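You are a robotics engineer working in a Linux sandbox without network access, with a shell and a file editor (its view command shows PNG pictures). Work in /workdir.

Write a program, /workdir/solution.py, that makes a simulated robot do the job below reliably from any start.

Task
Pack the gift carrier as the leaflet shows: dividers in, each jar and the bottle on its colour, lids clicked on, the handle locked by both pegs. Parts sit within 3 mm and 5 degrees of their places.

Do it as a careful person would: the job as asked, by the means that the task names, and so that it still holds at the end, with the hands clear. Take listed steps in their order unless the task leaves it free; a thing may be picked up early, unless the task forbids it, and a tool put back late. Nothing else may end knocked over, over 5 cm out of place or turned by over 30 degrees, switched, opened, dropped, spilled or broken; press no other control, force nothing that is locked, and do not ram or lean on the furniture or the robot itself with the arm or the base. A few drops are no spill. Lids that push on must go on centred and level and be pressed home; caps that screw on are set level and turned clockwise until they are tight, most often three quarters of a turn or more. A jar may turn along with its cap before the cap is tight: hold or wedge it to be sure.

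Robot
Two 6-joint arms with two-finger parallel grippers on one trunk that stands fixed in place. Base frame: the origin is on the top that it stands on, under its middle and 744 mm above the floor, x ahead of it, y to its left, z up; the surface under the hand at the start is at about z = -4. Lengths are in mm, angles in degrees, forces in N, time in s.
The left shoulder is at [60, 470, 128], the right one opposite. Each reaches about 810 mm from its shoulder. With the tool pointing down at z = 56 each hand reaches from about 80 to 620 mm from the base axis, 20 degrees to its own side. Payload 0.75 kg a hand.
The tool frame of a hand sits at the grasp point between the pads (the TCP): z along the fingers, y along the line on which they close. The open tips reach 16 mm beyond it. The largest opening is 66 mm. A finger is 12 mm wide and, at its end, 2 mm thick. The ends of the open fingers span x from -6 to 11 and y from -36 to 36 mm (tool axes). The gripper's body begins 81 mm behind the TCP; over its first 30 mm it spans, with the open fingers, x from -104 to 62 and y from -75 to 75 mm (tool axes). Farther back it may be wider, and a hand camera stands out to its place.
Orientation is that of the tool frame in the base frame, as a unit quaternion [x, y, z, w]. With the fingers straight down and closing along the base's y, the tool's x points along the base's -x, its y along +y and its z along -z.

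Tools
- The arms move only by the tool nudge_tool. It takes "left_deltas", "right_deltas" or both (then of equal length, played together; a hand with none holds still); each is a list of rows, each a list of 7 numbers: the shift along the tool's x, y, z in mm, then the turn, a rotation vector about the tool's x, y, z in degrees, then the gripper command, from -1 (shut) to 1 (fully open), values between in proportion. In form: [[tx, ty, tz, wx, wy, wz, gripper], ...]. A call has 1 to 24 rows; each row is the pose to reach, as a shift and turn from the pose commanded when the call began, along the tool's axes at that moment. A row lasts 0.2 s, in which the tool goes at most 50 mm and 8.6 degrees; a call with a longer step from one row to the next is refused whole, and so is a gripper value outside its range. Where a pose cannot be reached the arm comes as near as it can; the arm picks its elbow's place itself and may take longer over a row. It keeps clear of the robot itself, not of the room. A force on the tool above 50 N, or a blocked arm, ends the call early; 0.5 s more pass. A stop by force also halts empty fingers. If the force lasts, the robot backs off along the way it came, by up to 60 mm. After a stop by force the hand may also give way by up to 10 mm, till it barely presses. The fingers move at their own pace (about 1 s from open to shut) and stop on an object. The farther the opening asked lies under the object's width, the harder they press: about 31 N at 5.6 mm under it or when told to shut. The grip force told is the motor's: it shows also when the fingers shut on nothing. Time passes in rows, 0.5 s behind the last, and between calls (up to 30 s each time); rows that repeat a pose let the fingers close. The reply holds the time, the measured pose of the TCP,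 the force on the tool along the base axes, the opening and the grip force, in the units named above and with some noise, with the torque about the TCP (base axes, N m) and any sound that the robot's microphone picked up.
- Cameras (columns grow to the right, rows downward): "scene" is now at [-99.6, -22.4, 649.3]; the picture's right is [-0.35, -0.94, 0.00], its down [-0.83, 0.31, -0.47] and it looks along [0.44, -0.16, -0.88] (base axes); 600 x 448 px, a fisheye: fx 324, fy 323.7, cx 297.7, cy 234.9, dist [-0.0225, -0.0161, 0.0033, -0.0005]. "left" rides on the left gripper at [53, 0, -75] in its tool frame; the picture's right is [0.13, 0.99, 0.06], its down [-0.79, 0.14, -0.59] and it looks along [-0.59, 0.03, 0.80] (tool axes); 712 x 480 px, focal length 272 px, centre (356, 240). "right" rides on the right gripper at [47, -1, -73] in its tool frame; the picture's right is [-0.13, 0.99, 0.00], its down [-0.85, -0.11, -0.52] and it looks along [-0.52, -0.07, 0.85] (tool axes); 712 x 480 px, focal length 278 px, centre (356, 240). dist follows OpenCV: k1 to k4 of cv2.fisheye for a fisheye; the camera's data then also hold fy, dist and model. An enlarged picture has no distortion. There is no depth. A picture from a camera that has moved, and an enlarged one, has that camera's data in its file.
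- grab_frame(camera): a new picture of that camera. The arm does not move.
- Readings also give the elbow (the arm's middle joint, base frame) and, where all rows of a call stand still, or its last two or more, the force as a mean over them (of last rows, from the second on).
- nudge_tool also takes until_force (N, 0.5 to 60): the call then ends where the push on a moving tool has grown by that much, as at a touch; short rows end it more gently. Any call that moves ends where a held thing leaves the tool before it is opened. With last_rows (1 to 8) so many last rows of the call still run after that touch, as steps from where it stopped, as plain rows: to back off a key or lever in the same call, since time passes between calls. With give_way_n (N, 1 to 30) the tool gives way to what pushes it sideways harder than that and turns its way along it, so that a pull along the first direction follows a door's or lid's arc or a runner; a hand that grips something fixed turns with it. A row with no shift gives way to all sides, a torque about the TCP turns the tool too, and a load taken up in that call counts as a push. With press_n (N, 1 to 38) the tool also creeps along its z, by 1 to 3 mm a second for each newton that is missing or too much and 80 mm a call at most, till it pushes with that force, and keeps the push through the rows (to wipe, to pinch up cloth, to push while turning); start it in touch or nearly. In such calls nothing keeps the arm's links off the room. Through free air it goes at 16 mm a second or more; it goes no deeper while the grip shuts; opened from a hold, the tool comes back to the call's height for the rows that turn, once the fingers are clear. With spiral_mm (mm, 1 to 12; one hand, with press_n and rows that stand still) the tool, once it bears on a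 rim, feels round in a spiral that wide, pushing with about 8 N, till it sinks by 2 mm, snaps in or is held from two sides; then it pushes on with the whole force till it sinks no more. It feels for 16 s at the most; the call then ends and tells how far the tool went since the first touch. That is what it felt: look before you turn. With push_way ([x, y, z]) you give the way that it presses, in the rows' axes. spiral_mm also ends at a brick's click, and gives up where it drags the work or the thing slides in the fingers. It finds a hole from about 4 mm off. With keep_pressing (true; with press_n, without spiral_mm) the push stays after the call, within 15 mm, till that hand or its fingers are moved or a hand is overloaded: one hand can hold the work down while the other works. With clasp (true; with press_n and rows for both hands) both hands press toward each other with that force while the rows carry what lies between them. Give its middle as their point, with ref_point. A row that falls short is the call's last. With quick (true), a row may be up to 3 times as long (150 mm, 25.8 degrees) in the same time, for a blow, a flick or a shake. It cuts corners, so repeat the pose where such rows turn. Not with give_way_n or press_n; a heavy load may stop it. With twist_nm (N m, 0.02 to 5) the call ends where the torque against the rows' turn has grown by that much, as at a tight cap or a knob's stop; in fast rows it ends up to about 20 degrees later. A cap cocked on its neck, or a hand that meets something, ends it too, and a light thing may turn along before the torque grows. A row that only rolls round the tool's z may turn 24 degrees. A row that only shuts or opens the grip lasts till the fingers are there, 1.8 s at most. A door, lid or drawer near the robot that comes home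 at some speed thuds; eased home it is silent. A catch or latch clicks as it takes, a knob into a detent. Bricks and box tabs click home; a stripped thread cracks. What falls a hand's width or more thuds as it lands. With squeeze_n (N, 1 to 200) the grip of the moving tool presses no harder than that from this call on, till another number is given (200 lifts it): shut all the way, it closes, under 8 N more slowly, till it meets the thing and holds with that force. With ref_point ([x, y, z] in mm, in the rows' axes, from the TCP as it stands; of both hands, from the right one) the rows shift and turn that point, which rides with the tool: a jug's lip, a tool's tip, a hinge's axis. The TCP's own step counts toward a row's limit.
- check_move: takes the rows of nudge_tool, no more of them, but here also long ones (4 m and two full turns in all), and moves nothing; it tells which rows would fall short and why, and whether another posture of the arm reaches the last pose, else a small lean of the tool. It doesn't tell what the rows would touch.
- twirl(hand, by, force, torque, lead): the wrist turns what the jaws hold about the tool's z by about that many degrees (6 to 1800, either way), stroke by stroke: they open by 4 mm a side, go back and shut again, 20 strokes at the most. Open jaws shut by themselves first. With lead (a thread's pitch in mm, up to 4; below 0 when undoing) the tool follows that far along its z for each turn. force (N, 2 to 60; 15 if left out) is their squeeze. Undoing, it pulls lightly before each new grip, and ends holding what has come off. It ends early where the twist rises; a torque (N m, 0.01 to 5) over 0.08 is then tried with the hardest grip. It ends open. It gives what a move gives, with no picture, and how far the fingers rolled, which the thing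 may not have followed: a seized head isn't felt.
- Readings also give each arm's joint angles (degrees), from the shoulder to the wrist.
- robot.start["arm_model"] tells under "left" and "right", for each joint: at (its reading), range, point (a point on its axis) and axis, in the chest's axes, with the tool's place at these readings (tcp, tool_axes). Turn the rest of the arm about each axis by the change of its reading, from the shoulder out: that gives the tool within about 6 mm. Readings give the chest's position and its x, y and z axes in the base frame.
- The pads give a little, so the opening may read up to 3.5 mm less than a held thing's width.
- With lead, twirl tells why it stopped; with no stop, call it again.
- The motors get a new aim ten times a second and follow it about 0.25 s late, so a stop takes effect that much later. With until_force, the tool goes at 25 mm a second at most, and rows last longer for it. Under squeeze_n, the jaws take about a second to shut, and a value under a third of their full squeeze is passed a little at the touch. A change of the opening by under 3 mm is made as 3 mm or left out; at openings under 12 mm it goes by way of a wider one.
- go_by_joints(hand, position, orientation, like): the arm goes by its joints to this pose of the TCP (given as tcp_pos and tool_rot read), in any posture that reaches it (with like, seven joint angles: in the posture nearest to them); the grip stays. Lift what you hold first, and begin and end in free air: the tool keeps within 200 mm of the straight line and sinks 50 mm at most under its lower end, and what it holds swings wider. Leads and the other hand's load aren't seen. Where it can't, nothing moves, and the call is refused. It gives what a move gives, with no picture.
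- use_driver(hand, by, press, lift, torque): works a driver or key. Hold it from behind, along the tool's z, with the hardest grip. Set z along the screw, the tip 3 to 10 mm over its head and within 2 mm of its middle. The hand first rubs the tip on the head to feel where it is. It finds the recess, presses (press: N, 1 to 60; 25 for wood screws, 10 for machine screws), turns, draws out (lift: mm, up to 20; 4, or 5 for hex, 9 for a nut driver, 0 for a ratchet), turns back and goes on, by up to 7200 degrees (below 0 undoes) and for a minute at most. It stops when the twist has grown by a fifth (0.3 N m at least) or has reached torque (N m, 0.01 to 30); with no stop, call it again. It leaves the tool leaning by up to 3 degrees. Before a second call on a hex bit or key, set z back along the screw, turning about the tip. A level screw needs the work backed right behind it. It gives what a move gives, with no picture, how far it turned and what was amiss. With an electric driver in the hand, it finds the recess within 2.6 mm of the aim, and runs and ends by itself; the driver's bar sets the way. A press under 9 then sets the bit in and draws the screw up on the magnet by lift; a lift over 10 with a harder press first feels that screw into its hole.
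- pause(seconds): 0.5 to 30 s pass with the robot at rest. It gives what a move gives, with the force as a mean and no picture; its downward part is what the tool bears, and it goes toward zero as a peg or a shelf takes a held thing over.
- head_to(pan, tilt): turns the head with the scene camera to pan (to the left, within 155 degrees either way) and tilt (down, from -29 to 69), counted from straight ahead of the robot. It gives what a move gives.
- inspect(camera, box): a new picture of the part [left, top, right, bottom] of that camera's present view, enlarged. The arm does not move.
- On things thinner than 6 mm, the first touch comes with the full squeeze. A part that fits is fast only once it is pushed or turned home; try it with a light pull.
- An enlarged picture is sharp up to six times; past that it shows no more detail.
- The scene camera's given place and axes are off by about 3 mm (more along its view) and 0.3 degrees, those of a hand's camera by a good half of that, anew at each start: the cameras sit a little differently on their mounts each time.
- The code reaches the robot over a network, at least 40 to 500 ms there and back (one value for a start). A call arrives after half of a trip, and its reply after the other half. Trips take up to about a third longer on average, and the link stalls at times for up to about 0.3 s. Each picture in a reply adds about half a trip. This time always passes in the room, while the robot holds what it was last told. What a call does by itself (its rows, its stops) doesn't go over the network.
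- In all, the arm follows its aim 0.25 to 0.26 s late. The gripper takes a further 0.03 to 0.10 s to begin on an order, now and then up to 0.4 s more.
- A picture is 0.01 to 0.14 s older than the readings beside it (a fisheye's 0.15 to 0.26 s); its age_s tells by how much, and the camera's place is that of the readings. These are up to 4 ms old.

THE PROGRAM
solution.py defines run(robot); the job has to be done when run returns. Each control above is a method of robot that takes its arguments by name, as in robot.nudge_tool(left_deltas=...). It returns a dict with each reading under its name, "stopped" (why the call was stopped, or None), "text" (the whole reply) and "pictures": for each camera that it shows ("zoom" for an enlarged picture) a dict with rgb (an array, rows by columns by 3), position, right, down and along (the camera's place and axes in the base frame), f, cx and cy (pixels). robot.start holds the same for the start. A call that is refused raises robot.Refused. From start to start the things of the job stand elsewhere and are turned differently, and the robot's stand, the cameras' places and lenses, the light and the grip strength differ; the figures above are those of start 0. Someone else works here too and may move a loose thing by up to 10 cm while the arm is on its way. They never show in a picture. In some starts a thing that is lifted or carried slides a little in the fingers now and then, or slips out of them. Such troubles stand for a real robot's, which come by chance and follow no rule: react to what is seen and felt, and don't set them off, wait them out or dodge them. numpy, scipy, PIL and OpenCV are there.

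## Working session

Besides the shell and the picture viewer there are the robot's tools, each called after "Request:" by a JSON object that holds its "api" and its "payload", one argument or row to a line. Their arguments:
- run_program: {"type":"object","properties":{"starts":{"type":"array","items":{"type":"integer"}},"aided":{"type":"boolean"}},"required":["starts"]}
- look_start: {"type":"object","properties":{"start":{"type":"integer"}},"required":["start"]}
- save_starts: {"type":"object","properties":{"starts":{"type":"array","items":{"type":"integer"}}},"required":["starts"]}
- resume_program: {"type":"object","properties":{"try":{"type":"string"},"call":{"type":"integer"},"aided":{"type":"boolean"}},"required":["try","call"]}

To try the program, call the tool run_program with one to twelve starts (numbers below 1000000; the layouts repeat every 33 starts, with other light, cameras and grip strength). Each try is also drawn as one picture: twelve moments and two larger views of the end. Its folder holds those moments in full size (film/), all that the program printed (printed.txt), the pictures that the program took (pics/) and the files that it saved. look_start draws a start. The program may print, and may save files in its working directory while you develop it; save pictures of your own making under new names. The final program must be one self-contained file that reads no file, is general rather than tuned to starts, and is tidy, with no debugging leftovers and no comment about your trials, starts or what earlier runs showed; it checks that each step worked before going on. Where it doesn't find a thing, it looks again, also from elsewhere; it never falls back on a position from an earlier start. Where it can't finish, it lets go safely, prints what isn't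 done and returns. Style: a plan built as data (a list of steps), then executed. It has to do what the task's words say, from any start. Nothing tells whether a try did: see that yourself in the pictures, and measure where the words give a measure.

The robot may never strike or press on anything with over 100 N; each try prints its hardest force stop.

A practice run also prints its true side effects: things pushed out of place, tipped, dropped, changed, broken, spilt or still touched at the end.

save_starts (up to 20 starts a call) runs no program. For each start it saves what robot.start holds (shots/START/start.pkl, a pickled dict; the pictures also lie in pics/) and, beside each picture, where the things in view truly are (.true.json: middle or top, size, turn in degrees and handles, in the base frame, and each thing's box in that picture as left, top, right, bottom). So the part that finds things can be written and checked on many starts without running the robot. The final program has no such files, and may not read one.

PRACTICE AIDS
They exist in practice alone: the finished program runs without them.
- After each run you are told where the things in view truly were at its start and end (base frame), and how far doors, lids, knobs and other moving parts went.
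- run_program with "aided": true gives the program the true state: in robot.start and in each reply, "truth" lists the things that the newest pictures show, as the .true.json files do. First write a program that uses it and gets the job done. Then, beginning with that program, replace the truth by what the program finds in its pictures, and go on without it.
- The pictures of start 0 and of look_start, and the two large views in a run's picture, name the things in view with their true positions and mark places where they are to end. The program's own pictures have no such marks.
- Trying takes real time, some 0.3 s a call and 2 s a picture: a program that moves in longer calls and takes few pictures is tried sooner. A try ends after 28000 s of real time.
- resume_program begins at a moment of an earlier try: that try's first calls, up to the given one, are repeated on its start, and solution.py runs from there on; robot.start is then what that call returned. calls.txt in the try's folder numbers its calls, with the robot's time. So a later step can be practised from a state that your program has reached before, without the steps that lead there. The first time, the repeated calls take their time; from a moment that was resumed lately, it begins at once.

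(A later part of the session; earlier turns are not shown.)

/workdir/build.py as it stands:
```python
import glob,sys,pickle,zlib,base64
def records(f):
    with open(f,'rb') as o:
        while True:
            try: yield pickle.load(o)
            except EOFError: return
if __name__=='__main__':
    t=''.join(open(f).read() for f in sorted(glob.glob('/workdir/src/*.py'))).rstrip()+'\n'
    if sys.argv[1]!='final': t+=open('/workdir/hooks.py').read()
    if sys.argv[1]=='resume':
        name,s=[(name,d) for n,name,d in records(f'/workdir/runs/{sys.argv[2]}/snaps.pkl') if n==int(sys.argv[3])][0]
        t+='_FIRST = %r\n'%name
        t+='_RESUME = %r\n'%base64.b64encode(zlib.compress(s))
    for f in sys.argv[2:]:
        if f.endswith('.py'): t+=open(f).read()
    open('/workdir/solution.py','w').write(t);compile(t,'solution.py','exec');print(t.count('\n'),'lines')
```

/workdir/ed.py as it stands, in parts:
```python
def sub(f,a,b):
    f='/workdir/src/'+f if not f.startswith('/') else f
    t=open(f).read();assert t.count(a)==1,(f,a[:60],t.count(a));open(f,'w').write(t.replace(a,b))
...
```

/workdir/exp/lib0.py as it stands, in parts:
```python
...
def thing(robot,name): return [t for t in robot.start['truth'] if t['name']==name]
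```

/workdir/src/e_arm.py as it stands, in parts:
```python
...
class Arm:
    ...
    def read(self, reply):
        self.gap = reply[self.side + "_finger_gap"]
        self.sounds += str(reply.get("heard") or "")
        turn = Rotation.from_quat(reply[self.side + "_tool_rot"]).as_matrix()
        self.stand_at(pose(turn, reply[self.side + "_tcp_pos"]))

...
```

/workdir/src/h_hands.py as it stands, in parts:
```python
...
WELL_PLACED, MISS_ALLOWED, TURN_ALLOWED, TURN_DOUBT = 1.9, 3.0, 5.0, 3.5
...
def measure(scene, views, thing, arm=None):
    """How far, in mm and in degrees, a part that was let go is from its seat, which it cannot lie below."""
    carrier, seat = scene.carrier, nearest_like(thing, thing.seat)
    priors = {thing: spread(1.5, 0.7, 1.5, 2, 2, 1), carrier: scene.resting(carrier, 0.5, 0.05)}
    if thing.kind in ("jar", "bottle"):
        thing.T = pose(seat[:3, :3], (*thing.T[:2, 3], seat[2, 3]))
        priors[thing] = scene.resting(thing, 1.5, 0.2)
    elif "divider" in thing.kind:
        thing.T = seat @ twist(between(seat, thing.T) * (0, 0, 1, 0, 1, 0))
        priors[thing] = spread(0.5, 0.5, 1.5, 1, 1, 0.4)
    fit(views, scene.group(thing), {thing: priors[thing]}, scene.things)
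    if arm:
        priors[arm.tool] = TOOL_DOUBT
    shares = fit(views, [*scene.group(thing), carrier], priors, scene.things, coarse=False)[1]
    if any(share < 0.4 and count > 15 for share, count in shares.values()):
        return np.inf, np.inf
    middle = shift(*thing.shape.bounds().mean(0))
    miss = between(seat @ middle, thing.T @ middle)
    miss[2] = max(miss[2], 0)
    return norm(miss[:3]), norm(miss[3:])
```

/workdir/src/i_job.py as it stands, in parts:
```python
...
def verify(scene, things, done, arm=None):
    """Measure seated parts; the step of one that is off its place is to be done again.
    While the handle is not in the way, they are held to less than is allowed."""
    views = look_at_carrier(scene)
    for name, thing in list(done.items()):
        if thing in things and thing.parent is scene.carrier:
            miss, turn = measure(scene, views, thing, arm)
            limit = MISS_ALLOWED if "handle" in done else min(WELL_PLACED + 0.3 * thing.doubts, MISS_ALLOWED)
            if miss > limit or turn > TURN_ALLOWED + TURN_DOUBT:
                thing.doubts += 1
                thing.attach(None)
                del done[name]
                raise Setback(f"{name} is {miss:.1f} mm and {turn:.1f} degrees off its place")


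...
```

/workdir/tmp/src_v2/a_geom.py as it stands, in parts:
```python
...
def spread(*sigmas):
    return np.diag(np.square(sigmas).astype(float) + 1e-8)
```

```bash
cd /workdir && grep -h "MEASURED.*divider" runs/02[01]*/log.txt | cut -c1-170; grep -n -B3 "MEASURED.*divider" runs/021_start18/log.txt | cut -c1-260
```

```text
  88   147     MEASURED long divider 1.0 0.3 [ 0.84  0.57  0.16] [-0.14 -0.29  0.04] seat [0, 0]
 114   179     MEASURED short divider 1.8 0.8 [ 0.17 -0.15  1.76] [-0.58  0.51 -0.11] seat [-29, 0]
 137   209     MEASURED short divider 1.4 1.1 [-0.02 -1.18  0.82] [-1.01 -0.52 -0.10] seat [29, 0]
  90   174     MEASURED long divider 0.4 1.0 [-0.35  0.03 -0.15] [-0.98  0.01  0.14] seat [0, 0]
 117   212     MEASURED short divider 0.6 0.9 [ 0.02 -0.62 -0.89] [-0.58 -0.63  0.00] seat [-28, 0]
 152   254     MEASURED short divider 0.2 0.8 [-0.16 -0.09 -0.46] [-0.31 -0.74 -0.18] seat [28, 0]
  86   144     MEASURED long divider 0.8 0.6 [ 0.73 -0.14  0.27] [-0.43 -0.35 -0.05] seat [0, 0]
 112   173     MEASURED short divider 0.9 0.9 [-0.40  0.78  0.03] [ 0.33 -0.83 -0.05] seat [-32, 0]
 138   205     MEASURED short divider 4.7 1.3 [ 1.00  4.54  0.46] [-1.22 -0.46 -0.04] seat [32, 0]
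 182   250     MEASURED short divider 2.3 0.6 [-0.09  1.18  1.94] [-0.33 -0.20  0.43] seat [32, 0]
  75   140     MEASURED long divider 0.8 0.5 [ 0.74  0.39 -0.04] [-0.54 -0.07 -0.02] seat [0, 0]
 110   183     MEASURED short divider 0.6 1.3 [-0.47  0.26  0.16] [-0.48 -1.17 -0.06] seat [-28, 0]
 137   217     MEASURED short divider 0.5 0.4 [ 0.49 -0.00 -0.05] [-0.43 -0.09 -0.02] seat [28, 0]
  75   143     MEASURED long divider 0.2 0.4 [-0.14 -0.02  0.19] [-0.13 -0.29 -0.20] seat [0, 0]
 102   176     MEASURED short divider 3.1 1.9 [-0.96  0.63  2.86] [ 0.99  1.57 -0.12] seat [-30, 0]
 138   217     MEASURED short divider 1.0 1.1 [ 0.02  0.26  0.93] [ 1.03 -0.01  0.21] seat [-30, 0]
 166   250     MEASURED short divider 2.5 0.4 [-0.84 -0.03  2.33] [ 0.39 -0.20 -0.02] seat [30, 0]
  78   142     MEASURED long divider 0.7 0.5 [-0.57 -0.43  0.10] [-0.27 -0.35  0.10] seat [0, 0]
 113   180     MEASURED short divider 1.3 0.9 [ 0.09 -1.09  0.63] [-0.79 -0.45  0.12] seat [-32, 0]
 139   211     MEASURED short divider 1.4 0.3 [ 0.68 -1.26 -2.21] [ 0.11  0.29 -0.03] seat [32, 0]
  77   147     MEASURED long divider 0.4 0.4 [ 0.07 -0.42  0.08] [-0.25 -0.32 -0.02] seat [0, 0]
 106   194     MEASURED short divider 1.6 2.3 [ 0.27 -0.31  1.60] [-2.31  0.34 -0.00] seat [-30, 0]
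 265   377     MEASURED short divider 2.5 0.6 [-0.65 -1.36  2.05] [ 0.06 -0.64 -0.01] seat [30, 0]
  81   139     MEASURED long divider 0.8 0.5 [ 0.75  0.22  0.29] [-0.04 -0.47 -0.09] seat [0, 0]
 107   170     MEASURED short divider 0.8 0.7 [-0.77  0.05 -0.72] [ 0.11  0.66  0.02] seat [-32, 0]
 135   203     MEASURED short divider 1.7 3.1 [-1.48  0.23  0.73] [ 3.05  0.11 -0.08] seat [32, 0]
  78   153     MEASURED long divider 0.5 0.8 [ 0.44 -0.12  0.28] [-0.67 -0.36 -0.15] seat [0, 0]
 180   287     MEASURED short divider 1.0 0.9 [ 0.42  0.10  0.91] [-0.88  0.08  0.29] seat [-28, 0]
 207   323     MEASURED short divider 0.6 0.9 [ 0.11  0.54  0.19] [-0.58  0.64  0.05] seat [28, 0]
  93   171     MEASURED long divider 0.6 0.2 [ 0.12  0.57  0.01] [ 0.07 -0.22 -0.04] seat [0, 0]
 132   219     MEASURED short divider 1.1 0.5 [ 0.30  1.05  0.32] [ 0.22 -0.46  0.08] seat [-31, 0]
 158   254     MEASURED short divider 1.3 1.7 [-0.59  0.10  1.10] [-0.38  1.60  0.06] seat [31, 0]
  96   185     MEASURED long divider 0.5 0.8 [ 0.41 -0.12  0.15] [-0.76 -0.23 -0.20] seat [0, 0]
 131   227     MEASURED short divider 0.5 0.8 [-0.44 -0.18 -0.36] [-0.17 -0.77 -0.18] seat [-30, 0]
 173   276     MEASURED short divider 0.3 0.2 [ 0.12 -0.24 -2.40] [-0.12  0.17 -0.06] seat [30, 0]
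  79   144     MEASURED long divider 0.7 0.4 [ 0.69  0.07  0.12] [-0.27 -0.28  0.07] seat [0, 0]
 116   196     MEASURED short divider 1.6 0.4 [ 0.03  0.09  1.65] [ 0.05  0.42 -0.14] seat [-30, 0]
 153   240     MEASURED short divider 2.1 0.2 [-0.00  0.02  2.11] [-0.09 -0.13 -0.06] seat [30, 0]
 196   287     MEASURED short divider 2.6 1.3 [-0.41 -0.04  2.56] [-0.99  0.80  0.03] seat [30, 0]
 242   336     MEASURED short divider 1.0 0.5 [-0.77 -0.07  0.65] [ 0.05  0.46  0.02] seat [30, 0]
299-  79   144   >measure long divider@[263, -66, 8] left
300-  79   144    fit [77, 78] long divider 0.82/181 | long divider[0.7 -0.1 -1.0 -0.2 -0.0 0.0]
301-  79   144    fit [77, 78] long divider 0.82/178 carrier 0.86/537 | long divider[0.1 0.1 0.1 -0.0 -0.1 0.0] carrier[0.0 0.0 -0.0 0.0 -0.0 0.0] tool[-0.0 -0.1 -0.0 -0.1 0.0 -0.0]
302:  79   144     MEASURED long divider 0.7 0.4 [ 0.69  0.07  0.12] [-0.27 -0.28  0.07] seat [0, 0]
--
356- 116   196   >measure short divider@[258, -97, 8] right
357- 116   196    fit [114, 116] short divider 0.89/58 | short divider[-0.0 -0.0 0.6 0.1 0.4 -0.1]
358- 116   196    fit [114, 116] short divider 0.89/58 carrier 0.84/432 | short divider[-0.0 0.0 0.1 -0.1 0.0 -0.0] carrier[0.0 -0.0 -0.0 -0.0 -0.0 0.0] tool[0.0 -0.0 -0.3 0.0 0.1 -0.0]
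359: 116   196     MEASURED short divider 1.6 0.4 [ 0.03  0.09  1.65] [ 0.05  0.42 -0.14] seat [-30, 0]
--
413- 153   240   >measure short divider@[267, -37, 8] left
414- 153   240    fit [151, 152] short divider 0.88/56 | short divider[0.0 0.1 1.0 -0.2 -0.2 -0.0]
415- 153   240    fit [151, 152] short divider 0.86/58 carrier 0.85/468 | short divider[0.1 -0.1 0.5 0.1 -0.1 -0.0] carrier[-0.0 0.0 -0.0 0.0 0.0 -0.0] tool[-0.1 0.1 -0.1 -0.0 -0.1 0.0]
416: 153   240     MEASURED short divider 2.1 0.2 [-0.00  0.02  2.11] [-0.09 -0.13 -0.06] seat [30, 0]
--
473- 196   287   >measure short divider@[266, -37, 9] left
474- 196   287    fit [194, 195] short divider 0.88/100 | short divider[-0.1 0.2 0.9 -0.9 0.7 0.0]
475- 196   287    fit [194, 195] short divider 0.88/100 carrier 0.86/503 | short divider[-0.2 -0.1 0.2 -0.1 0.2 0.0] carrier[-0.0 0.0 -0.0 0.0 0.0 0.0] tool[-0.0 0.0 -0.2 -0.0 -0.1 -0.0]
476: 196   287     MEASURED short divider 2.6 1.3 [-0.41 -0.04  2.56] [-0.99  0.80  0.03] seat [30, 0]
--
536- 242   336   >measure short divider@[267, -38, 6] right
537- 242   336    fit [240, 242] short divider 0.86/126 | short divider[-0.1 0.8 1.7 -0.2 0.3 -0.1]
538- 242   336    fit [240, 242] short divider 0.88/122 carrier 0.87/588 | short divider[-0.1 0.0 -0.2 0.2 -0.0 0.1] carrier[0.0 0.0 0.0 0.0 -0.0 0.0] tool[-0.0 0.2 0.3 -0.0 -0.0 -0.0]
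539: 242   336     MEASURED short divider 1.0 0.5 [-0.77 -0.07  0.65] [ 0.05  0.46  0.02] seat [30, 0]
```

```bash
cd /workdir && cat > t43.py <<'EOF'
import sys,re,glob,numpy as np
from build import records
for run in sorted(glob.glob('runs/02[01]_*')):
    L=open(f'{run}/log.txt').read().split('\n')
    R={n:r for n,name,k,r in records(f'{run}/replies.pkl')}
    for l in L:
        m=re.match(r' *(\d+).*MEASURED (short divider) (.*)',l)
        if not m: continue
        n=int(m[1]);T={}
        for k in range(n-2,n+1):
            for t in R[k].get('truth') or []: T[tuple(t['centre'])]=t
        c=[t for t in T.values() if t['name']=='gift carrier'][0]
        a=np.radians(c['yaw']);Rm=np.array([[np.cos(a),np.sin(a),0],[-np.sin(a),np.cos(a),0],[0,0,1]])
        ds=[t for t in T.values() if 'divider' in t['name'] and np.hypot(*(np.array(t['centre'])-c['centre'])[:2])<60]
        print(run[5:],m[3][:28],'|',*[(t['name'][:5],(Rm@(np.array(t['centre'])-c['centre'])).round(1).tolist(),t['tilt']) for t in ds])
print(ds[0],c)
EOF
python3 t43.py
```

```text
020_start10 1.8 0.8 [ 0.17 -0.15  1.76]  | ('long ', [-1.0, -0.1, 5.0], 0) ('short', [29.1, 0.0, 5.0], 0)
020_start10 1.4 1.1 [-0.02 -1.18  0.82]  | ('long ', [0.0, 0.0, 5.0], 0) ('short', [29.1, 0.0, 5.0], 0) ('short', [-29.1, 1.0, 5.0], 0)
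020_start11 0.6 0.9 [ 0.02 -0.62 -0.89]  | ('long ', [1.0, 0.2, 5.0], 0) ('short', [28.6, 1.0, 5.0], 0)
020_start11 0.2 0.8 [-0.16 -0.09 -0.46]  | ('long ', [0.0, 0.0, 5.0], 0) ('short', [28.6, 1.0, 5.0], 0) ('short', [-27.9, 0.3, 5.0], 0)
020_start12 0.9 0.9 [-0.40  0.78  0.03]  | ('long ', [0.0, 0.0, 6.0], 0) ('short', [33.0, -0.6, 6.0], 0)
020_start12 4.7 1.3 [ 1.00  4.54  0.46]  | ('long ', [0.0, 0.0, 6.0], 0) ('short', [32.0, -0.6, 6.0], 0) ('short', [-33.0, 0.6, 6.0], 0)
020_start12 2.3 0.6 [-0.09  1.18  1.94]  | ('long ', [0.0, 0.0, 6.0], 0) ('short', [33.0, -0.6, 6.0], 0) ('short', [-32.0, -1.4, 6.0], 0)
020_start14 0.6 1.3 [-0.47  0.26  0.16]  | ('long ', [0.0, 0.0, 5.0], 0) ('short', [29.1, 0.6, 5.0], 0)
020_start14 0.5 0.4 [ 0.49 -0.00 -0.05]  | ('long ', [0.0, 0.0, 5.0], 0) ('short', [29.1, 0.6, 5.0], 0) ('short', [-28.2, -0.4, 5.0], 0)
020_start15 3.1 1.9 [-0.96  0.63  2.86]  | ('long ', [0.0, 0.0, 5.0], 0) ('short', [30.1, 0.7, 5.0], 0)
020_start15 1.0 1.1 [ 0.02  0.26  0.93]  | ('long ', [0.0, 0.0, 5.0], 0) ('short', [29.3, -0.4, 5.0], 0)
020_start15 2.5 0.4 [-0.84 -0.03  2.33]  | ('long ', [0.0, 0.0, 5.0], 0) ('short', [29.3, -0.4, 5.0], 0) ('short', [-29.3, 0.4, 5.0], 0)
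020_start17 1.3 0.9 [ 0.09 -1.09  0.63]  | ('long ', [1.0, -0.1, 5.0], 0) ('short', [32.1, 0.3, 5.0], 1)
020_start17 1.4 0.3 [ 0.68 -1.26 -2.21]  | ('long ', [0.0, 0.0, 5.0], 0) ('short', [-33.1, -1.3, 5.0], 0) ('short', [31.1, 0.4, 5.0], 0)
020_start18 1.6 2.3 [ 0.27 -0.31  1.60]  | ('long ', [0.0, 0.0, 5.0], 0) ('short', [30.1, 0.7, 5.0], 0)
020_start18 2.5 0.6 [-0.65 -1.36  2.05]  | ('long ', [0.0, 0.0, 5.0], 0) ('short', [-30.3, -0.2, 5.0], 0) ('short', [30.1, 1.2, 5.0], 0)
020_start2 0.8 0.7 [-0.77  0.05 -0.72]  | ('long ', [0.0, 0.0, 5.0], 0) ('short', [32.0, -0.0, 5.0], 0)
020_start2 1.7 3.1 [-1.48  0.23  0.73]  | ('long ', [0.0, 0.0, 5.0], 0) ('short', [32.0, -0.0, 5.0], 0) ('short', [-31.0, 1.0, 5.0], 0)
020_start7 1.0 0.9 [ 0.42  0.10  0.91]  | ('long ', [-0.1, 1.0, 4.0], 0) ('short', [27.0, 0.4, 4.0], 0)
020_start7 0.6 0.9 [ 0.11  0.54  0.19]  | ('long ', [0.0, 0.0, 4.0], 0) ('short', [27.1, -0.6, 4.0], 0) ('short', [-28.1, 0.5, 4.0], 0)
020_start8 1.1 0.5 [ 0.30  1.05  0.32]  | ('long ', [0.0, 0.0, 5.0], 0) ('short', [30.0, 1.1, 5.0], 0)
020_start8 1.3 1.7 [-0.59  0.10  1.10]  | ('long ', [0.0, 0.0, 5.0], 0) ('short', [-30.1, -0.2, 5.0], 0) ('short', [30.0, 1.1, 5.0], 0)
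021_start13 0.5 0.8 [-0.44 -0.18 -0.36]  | ('long ', [0.0, 0.0, 5.0], 0) ('short', [-30.3, -0.3, 5.0], 0)
021_start13 0.3 0.2 [ 0.12 -0.24 -2.40]  | ('long ', [0.1, 1.0, 5.0], 0) ('short', [30.3, 0.3, 5.0], 0) ('short', [-30.1, 0.7, 5.0], 0)
021_start18 1.6 0.4 [ 0.03  0.09  1.65]  | ('long ', [-1.0, -0.1, 5.0], 0) ('short', [30.3, -0.3, 5.0], 0)
021_start18 2.1 0.2 [-0.00  0.02  2.11]  | ('long ', [0.0, 0.0, 5.0], 0) ('short', [-30.3, 0.3, 5.0], 1) ('short', [30.3, -0.3, 5.0], 0)
021_start18 2.6 1.3 [-0.41 -0.04  2.56]  | ('long ', [0.0, 0.0, 5.0], 0) ('short', [-30.1, -0.7, 5.0], 0) ('short', [30.3, -0.3, 5.0], 0)
021_start18 1.0 0.5 [-0.77 -0.07  0.65]  | ('long ', [0.0, 0.0, 5.0], 0) ('short', [-29.1, -0.6, 5.0], 0) ('short', [30.3, -0.3, 5.0], 0)
{'name': 'long divider', 'centre': [263.0, -65.0, 25.0], 'size': [182.0, 8.0, 34.0], 'yaw': 83.0, 'tilt': 0, 'foot_top_z': [8.0, 42.0]} {'name': 'gift carrier', 'centre': [263.0, -65.0, 20.0], 'size': [240.0, 131.0, 44.0], 'yaw': -97.0, 'tilt': 0, 'foot_top_z': [-2.0, 42.0]}
```

```bash
cd /workdir && cat > tmp/e.py <<'EOF'
from ed import *
sub('i_job.py','''    While the handle is not in the way, they are held to less than is allowed."""''','''    While the handle is not in the way, what stands loose in a cell is held to less than is allowed."""''')
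sub('i_job.py','''            limit = MISS_ALLOWED if "handle" in done else min(WELL_PLACED + 0.3 * thing.doubts, MISS_ALLOWED)
''','''            strict = thing.kind in ("jar", "bottle") and "handle" not in done
            limit = min(WELL_PLACED + 0.3 * thing.doubts, MISS_ALLOWED) if strict else MISS_ALLOWED
''')
sub('h_hands.py','priors[thing] = spread(0.5, 0.5, 1.5, 1, 1, 0.4)','priors[thing] = spread(0.3, 0.5, 0.8, 1, 1, 0.4)')
EOF
PYTHONPATH=. python3 tmp/e.py && python3 build.py dev && cat src/c_fit.py
```

```text
2206 lines
# ---------------------------------------------------------------- fitting shapes to pictures

class Frame:
    """A pose relative to a parent frame, or to the world."""

    def __init__(self, T, parent=None):
        self.T, self.parent = T, parent

    @property
    def W(self):
        return self.T if self.parent is None else self.parent.W @ self.T

    def chain(self):
        return [self] + (self.parent.chain() if self.parent else [])

    def attach(self, parent):
        W = self.W
        self.T, self.parent = (inv(parent.W) @ W if parent else W), parent


class Thing(Frame):
    """A shape at a pose. One that has fallen need not rest flat on the table."""

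    def __init__(self, kind, shape, T):
        super().__init__(T)
        self.kind, self.shape = kind, shape
        self.hue, self.seat, self.fallen, self.doubts = 0.0, None, False, 0


def camera_pose(picture):
    return rigid(pose(np.transpose([picture["right"], picture["down"], picture["along"]]), picture["position"]))


class View:
    """A picture without distortion, the frame of its camera, and a mask of what the robot hides."""

    def __init__(self, picture, frame):
        self.rgb = np.ascontiguousarray(picture["rgb"])
        self.soft = cv2.GaussianBlur(self.rgb.astype(np.float32), (0, 0), 0.7)
        self.f, self.centre = picture["f"], np.array([picture["cx"], picture["cy"]]) - 0.5
        self.size = np.array(self.rgb.shape[1::-1])
        self.frame = frame
        self.mask = np.zeros(self.rgb.shape[:2], np.uint8)

    def project(self, points):
        c = apply(inv(self.frame.W), points)
        return self.centre + self.f * c[..., :2] / np.maximum(c[..., 2:], 1e-3)

    def cover(self, blocks, margin):
        """Mask what these convex blocks hide, and a margin of pixels round it."""
        for block in blocks:
            ahead = block[apply(inv(self.frame.W), block)[:, 2] > 3]
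            if len(ahead) > 2:
                hull = cv2.convexHull(np.clip(self.project(ahead), -2e4, 2e4).astype(np.int32))
                cv2.fillConvexPoly(self.mask, hull, 1)
        self.mask = cv2.dilate(self.mask, cv2.getStructuringElement(cv2.MORPH_ELLIPSE, (2 * margin + 1,) * 2))

    def shows(self, uv, border=3):
        inside = ((uv > border) & (uv < self.size - 1 - border)).all(-1)
        u, v = np.moveaxis(np.clip(uv + 0.5, 0, self.size - 1).astype(int), -1, 0)
        return inside & (self.mask[v, u] == 0)

    def sample(self, uv):
        uv = np.asarray(uv, np.float32)
        grid = uv.reshape(len(uv), -1, 2)
        values = cv2.remap(self.soft, grid, None, cv2.INTER_LINEAR, borderMode=cv2.BORDER_REPLICATE)
        return values.reshape(*uv.shape[:-1], 3)


def visible_edges(view, thing, others):
    """World points, tangents and polarities of the edges of a thing that a view shows."""
    eye, W = view.frame.W[:3, 3], thing.W
    local_eye = apply(inv(W), eye)
    points, tangents, polarity = thing.shape.edges(local_eye)
    world, tangents = apply(W, points), tangents @ W[:3, :3].T
    across = norm(np.cross(tangents, unit(world - eye)), axis=1) > 0.25
    keep = np.flatnonzero(view.shows(view.project(world)) & across)
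    keep = keep[~thing.shape.hides(local_eye, points[keep], -0.25)]
    for other in others:
        if other is not thing and len(keep):
            back = inv(other.W)
            grow = -0.25 if thing.chain()[-1] is other.chain()[-1] else 1.0
            keep = keep[~other.shape.hides(apply(back, eye), apply(back, world[keep]), grow)]
    return world[keep], tangents[keep], polarity[keep]


def colour_at(views, thing, points, others=()):
    """The usual colour, as logarithms, at those points of a thing that are in sight."""
    world, colours = apply(thing.W, points), []
    for view in views:
        uv = view.project(world)
        seen = view.shows(uv)
        for other in {thing, *others}:
            back = inv(other.W)
            seen &= ~other.shape.hides(apply(back, view.frame.W[:3, 3]), apply(back, world), -0.25)
        colours.extend(view.sample(uv)[seen])
    return np.log(np.median(colours, axis=0) + 12) if len(colours) > 2 else None


class Probes:
    """Short search lines across the edges that things should have in a view."""

    def __init__(self, view, things, others, frames):
        found = [visible_edges(view, thing, others) for thing in things]
        self.view = view
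        self.owner = np.concatenate([np.full(len(f[0]), i) for i, f in enumerate(found)])
        points, tangents, self.polarity = (np.concatenate(part) for part in zip(*found))
        self.uv = view.project(points)
        self.along = unit(view.project(points + 0.1 * tangents) - self.uv)
        self.normal = np.stack([self.along[:, 1], -self.along[:, 0]], 1)
        camera = view.frame.W
        c = apply(inv(camera), points)
        slope = np.column_stack([self.normal, -(self.normal * c[:, :2]).sum(1) / c[:, 2]])
        slope = (slope * (view.f / c[:, 2:])) @ camera[:3, :3].T
        self.per_mm = norm(slope, axis=1)
        self.J = np.zeros((len(points), 6 * len(frames)))
        for k, frame in enumerate(frames):
            sign = np.array([frame in thing.chain() for thing in things], float) - (frame in view.frame.chain())
            W = frame.W
            turn = np.cross(points - W[:3, 3], slope) * RAD
            self.J[:, 6 * k:6 * k + 6] = sign[self.owner, None] * np.hstack([slope @ W[:3, :3], turn @ W[:3, :3]])

    def scan(self, reach):
        """Strength (0 to 1) and exact offset of the edges on each line, within reach pixels."""
        steps = np.arange(-reach - 2, reach + 3)
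        if not len(self.uv):
            return np.zeros((2, 0, 2 * reach + 1))
        line = self.uv[:, None] + steps[:, None] * self.normal[:, None]
        colour = sum(self.view.sample(line + t * self.along[:, None]) for t in (-1.5, 0, 1.5)) / 3
        change = colour[:, 2:] - colour[:, :-2]
        level = (colour[:, 2:] + colour[:, :-2]) / 2 + 20
        size = norm(change, axis=2)
        relative = change / level
        light = relative.mean(2)
        contrast = np.sqrt(light ** 2 + 4 * relative.var(2))[:, 1:-1]
        before, here, after = size[:, :-2], size[:, 1:-1], size[:, 2:]
        peak = (here > before) & (here >= after) & self.view.shows(line[:, 2:-2], 2)
        offset = steps[2:-2] + np.clip(0.5 * (after - before) / (2 * here - before - after + 1e-6), -0.5, 0.5)
        strength = peak * contrast ** 2 / (contrast ** 2 + 0.12 ** 2)
        strength *= np.where(light[:, 1:-1] * self.polarity[:, None] < 0, 0.3, 1.0)
        return strength, offset


def search(J, strength, prior, rng):
    """The change of pose, out of the prior's range, that brings most probes onto edges."""
    reach = strength.shape[1] // 2
    rows = np.arange(len(J))[:, None]
    root = np.linalg.cholesky(prior)
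    A = J @ root
    gain, axes = np.linalg.eigh(A.T @ A / len(A))
    gain = np.sqrt(np.maximum(gain, 1e-9))
    blur = max(1.0, gain.max() / 3)
    pool, width = np.zeros((len(prior), 1)), 1.3 * np.ones_like(gain)
    while True:
        kernel = -0.5 * (np.arange(-int(3 * blur), int(3 * blur) + 1) / blur) ** 2
        soft = np.exp(ndimage.grey_dilation(np.log(strength + 1e-4), structure=kernel[None]))
        soft[:, [0, -1]] = 0
        parents = pool[:, rng.integers(pool.shape[1], size=700)]
        pool = np.hstack([pool, parents + axes @ (width[:, None] * rng.normal(size=parents.shape))])
        at = np.clip(A @ pool + reach + 0.5, 0, 2 * reach).astype(int)
        score = soft[rows, at].mean(0) - 0.003 * (pool ** 2).sum(0)
        pool = pool[:, np.argsort(-score)[:20]]
        if blur <= 0.9:
            return root @ pool[:, 0]
        width = np.minimum(0.9 * blur / gain, 0.8)
        blur = max(0.9, 0.6 * blur)


def fit(views, things, priors, others=(), coarse=True):
    """Move the frames in priors (frame: covariance along its own axes) till the things' edges
    lie on the edges in the views. Gives the new covariances, and for each thing the share of
    its probes that found an edge and their number."""
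    frames, rng = list(priors), np.random.default_rng(0)
    start = [frame.T.copy() for frame in frames]
    prior = block_diag(*priors.values())
    pull = inv(prior)
    others = list(dict.fromkeys([*things, *others]))

    def move(x):
        for k, frame in enumerate(frames):
            frame.T = frame.T @ twist(x[6 * k:6 * k + 6])

    for stage in ["search"] * coarse + [(2.0, 1.4, 1.0), (1.0, 0.8, 0.7, 0.7)]:
        probes = [Probes(view, things, others, frames) for view in views]
        J = np.vstack([p.J for p in probes])
        if len(J) < 6:
            return dict(priors), {thing: (0.0, 0) for thing in things}
        if stage == "search":
            reach = int(np.clip(3 * np.sqrt(np.percentile(((J @ prior) * J).sum(1), 90)) + 3, 6, 70))
            strength = np.vstack([p.scan(reach)[0] for p in probes])
            some = rng.permutation(len(J))[:400]
            move(search(J[some], strength[some], prior, rng))
            continue
        strength, offset = (np.vstack(part) for part in zip(*(p.scan(7) for p in probes)))
        slack = np.hypot(1.0, 0.2 * np.concatenate([p.per_mm for p in probes]))
        gone = np.concatenate([between(T, frame.T) for T, frame in zip(start, frames)])
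        x = np.zeros(len(prior))
        for sigma in stage:
            for _ in range(2):
                miss = (offset - (J @ x)[:, None]) / (sigma * slack[:, None])
                like = strength * np.exp(-0.5 * miss ** 2)
                total = like.sum(1) + 1e-9
                trust = total / (total + 0.12)
                weight = trust / slack ** 2
                H = J.T @ (J * weight[:, None]) + pull
                x = np.linalg.solve(H, J.T @ (weight * (like * offset).sum(1) / total) - pull @ gone)
        move(x)
    owner = np.concatenate([p.owner for p in probes])
    counts = np.bincount(owner, minlength=len(things))
    telling = np.sqrt(((J @ inv(J.T @ J + pull)) * J).sum(1)) + 1e-6
    shares = np.bincount(owner, telling * trust, len(things)) / (np.bincount(owner, telling, len(things)) + 1e-12)
    after = inv(H)
    return ({frame: after[6 * k:6 * k + 6, 6 * k:6 * k + 6] for k, frame in enumerate(frames)},
            {thing: (shares[i], counts[i]) for i, thing in enumerate(things)})
```

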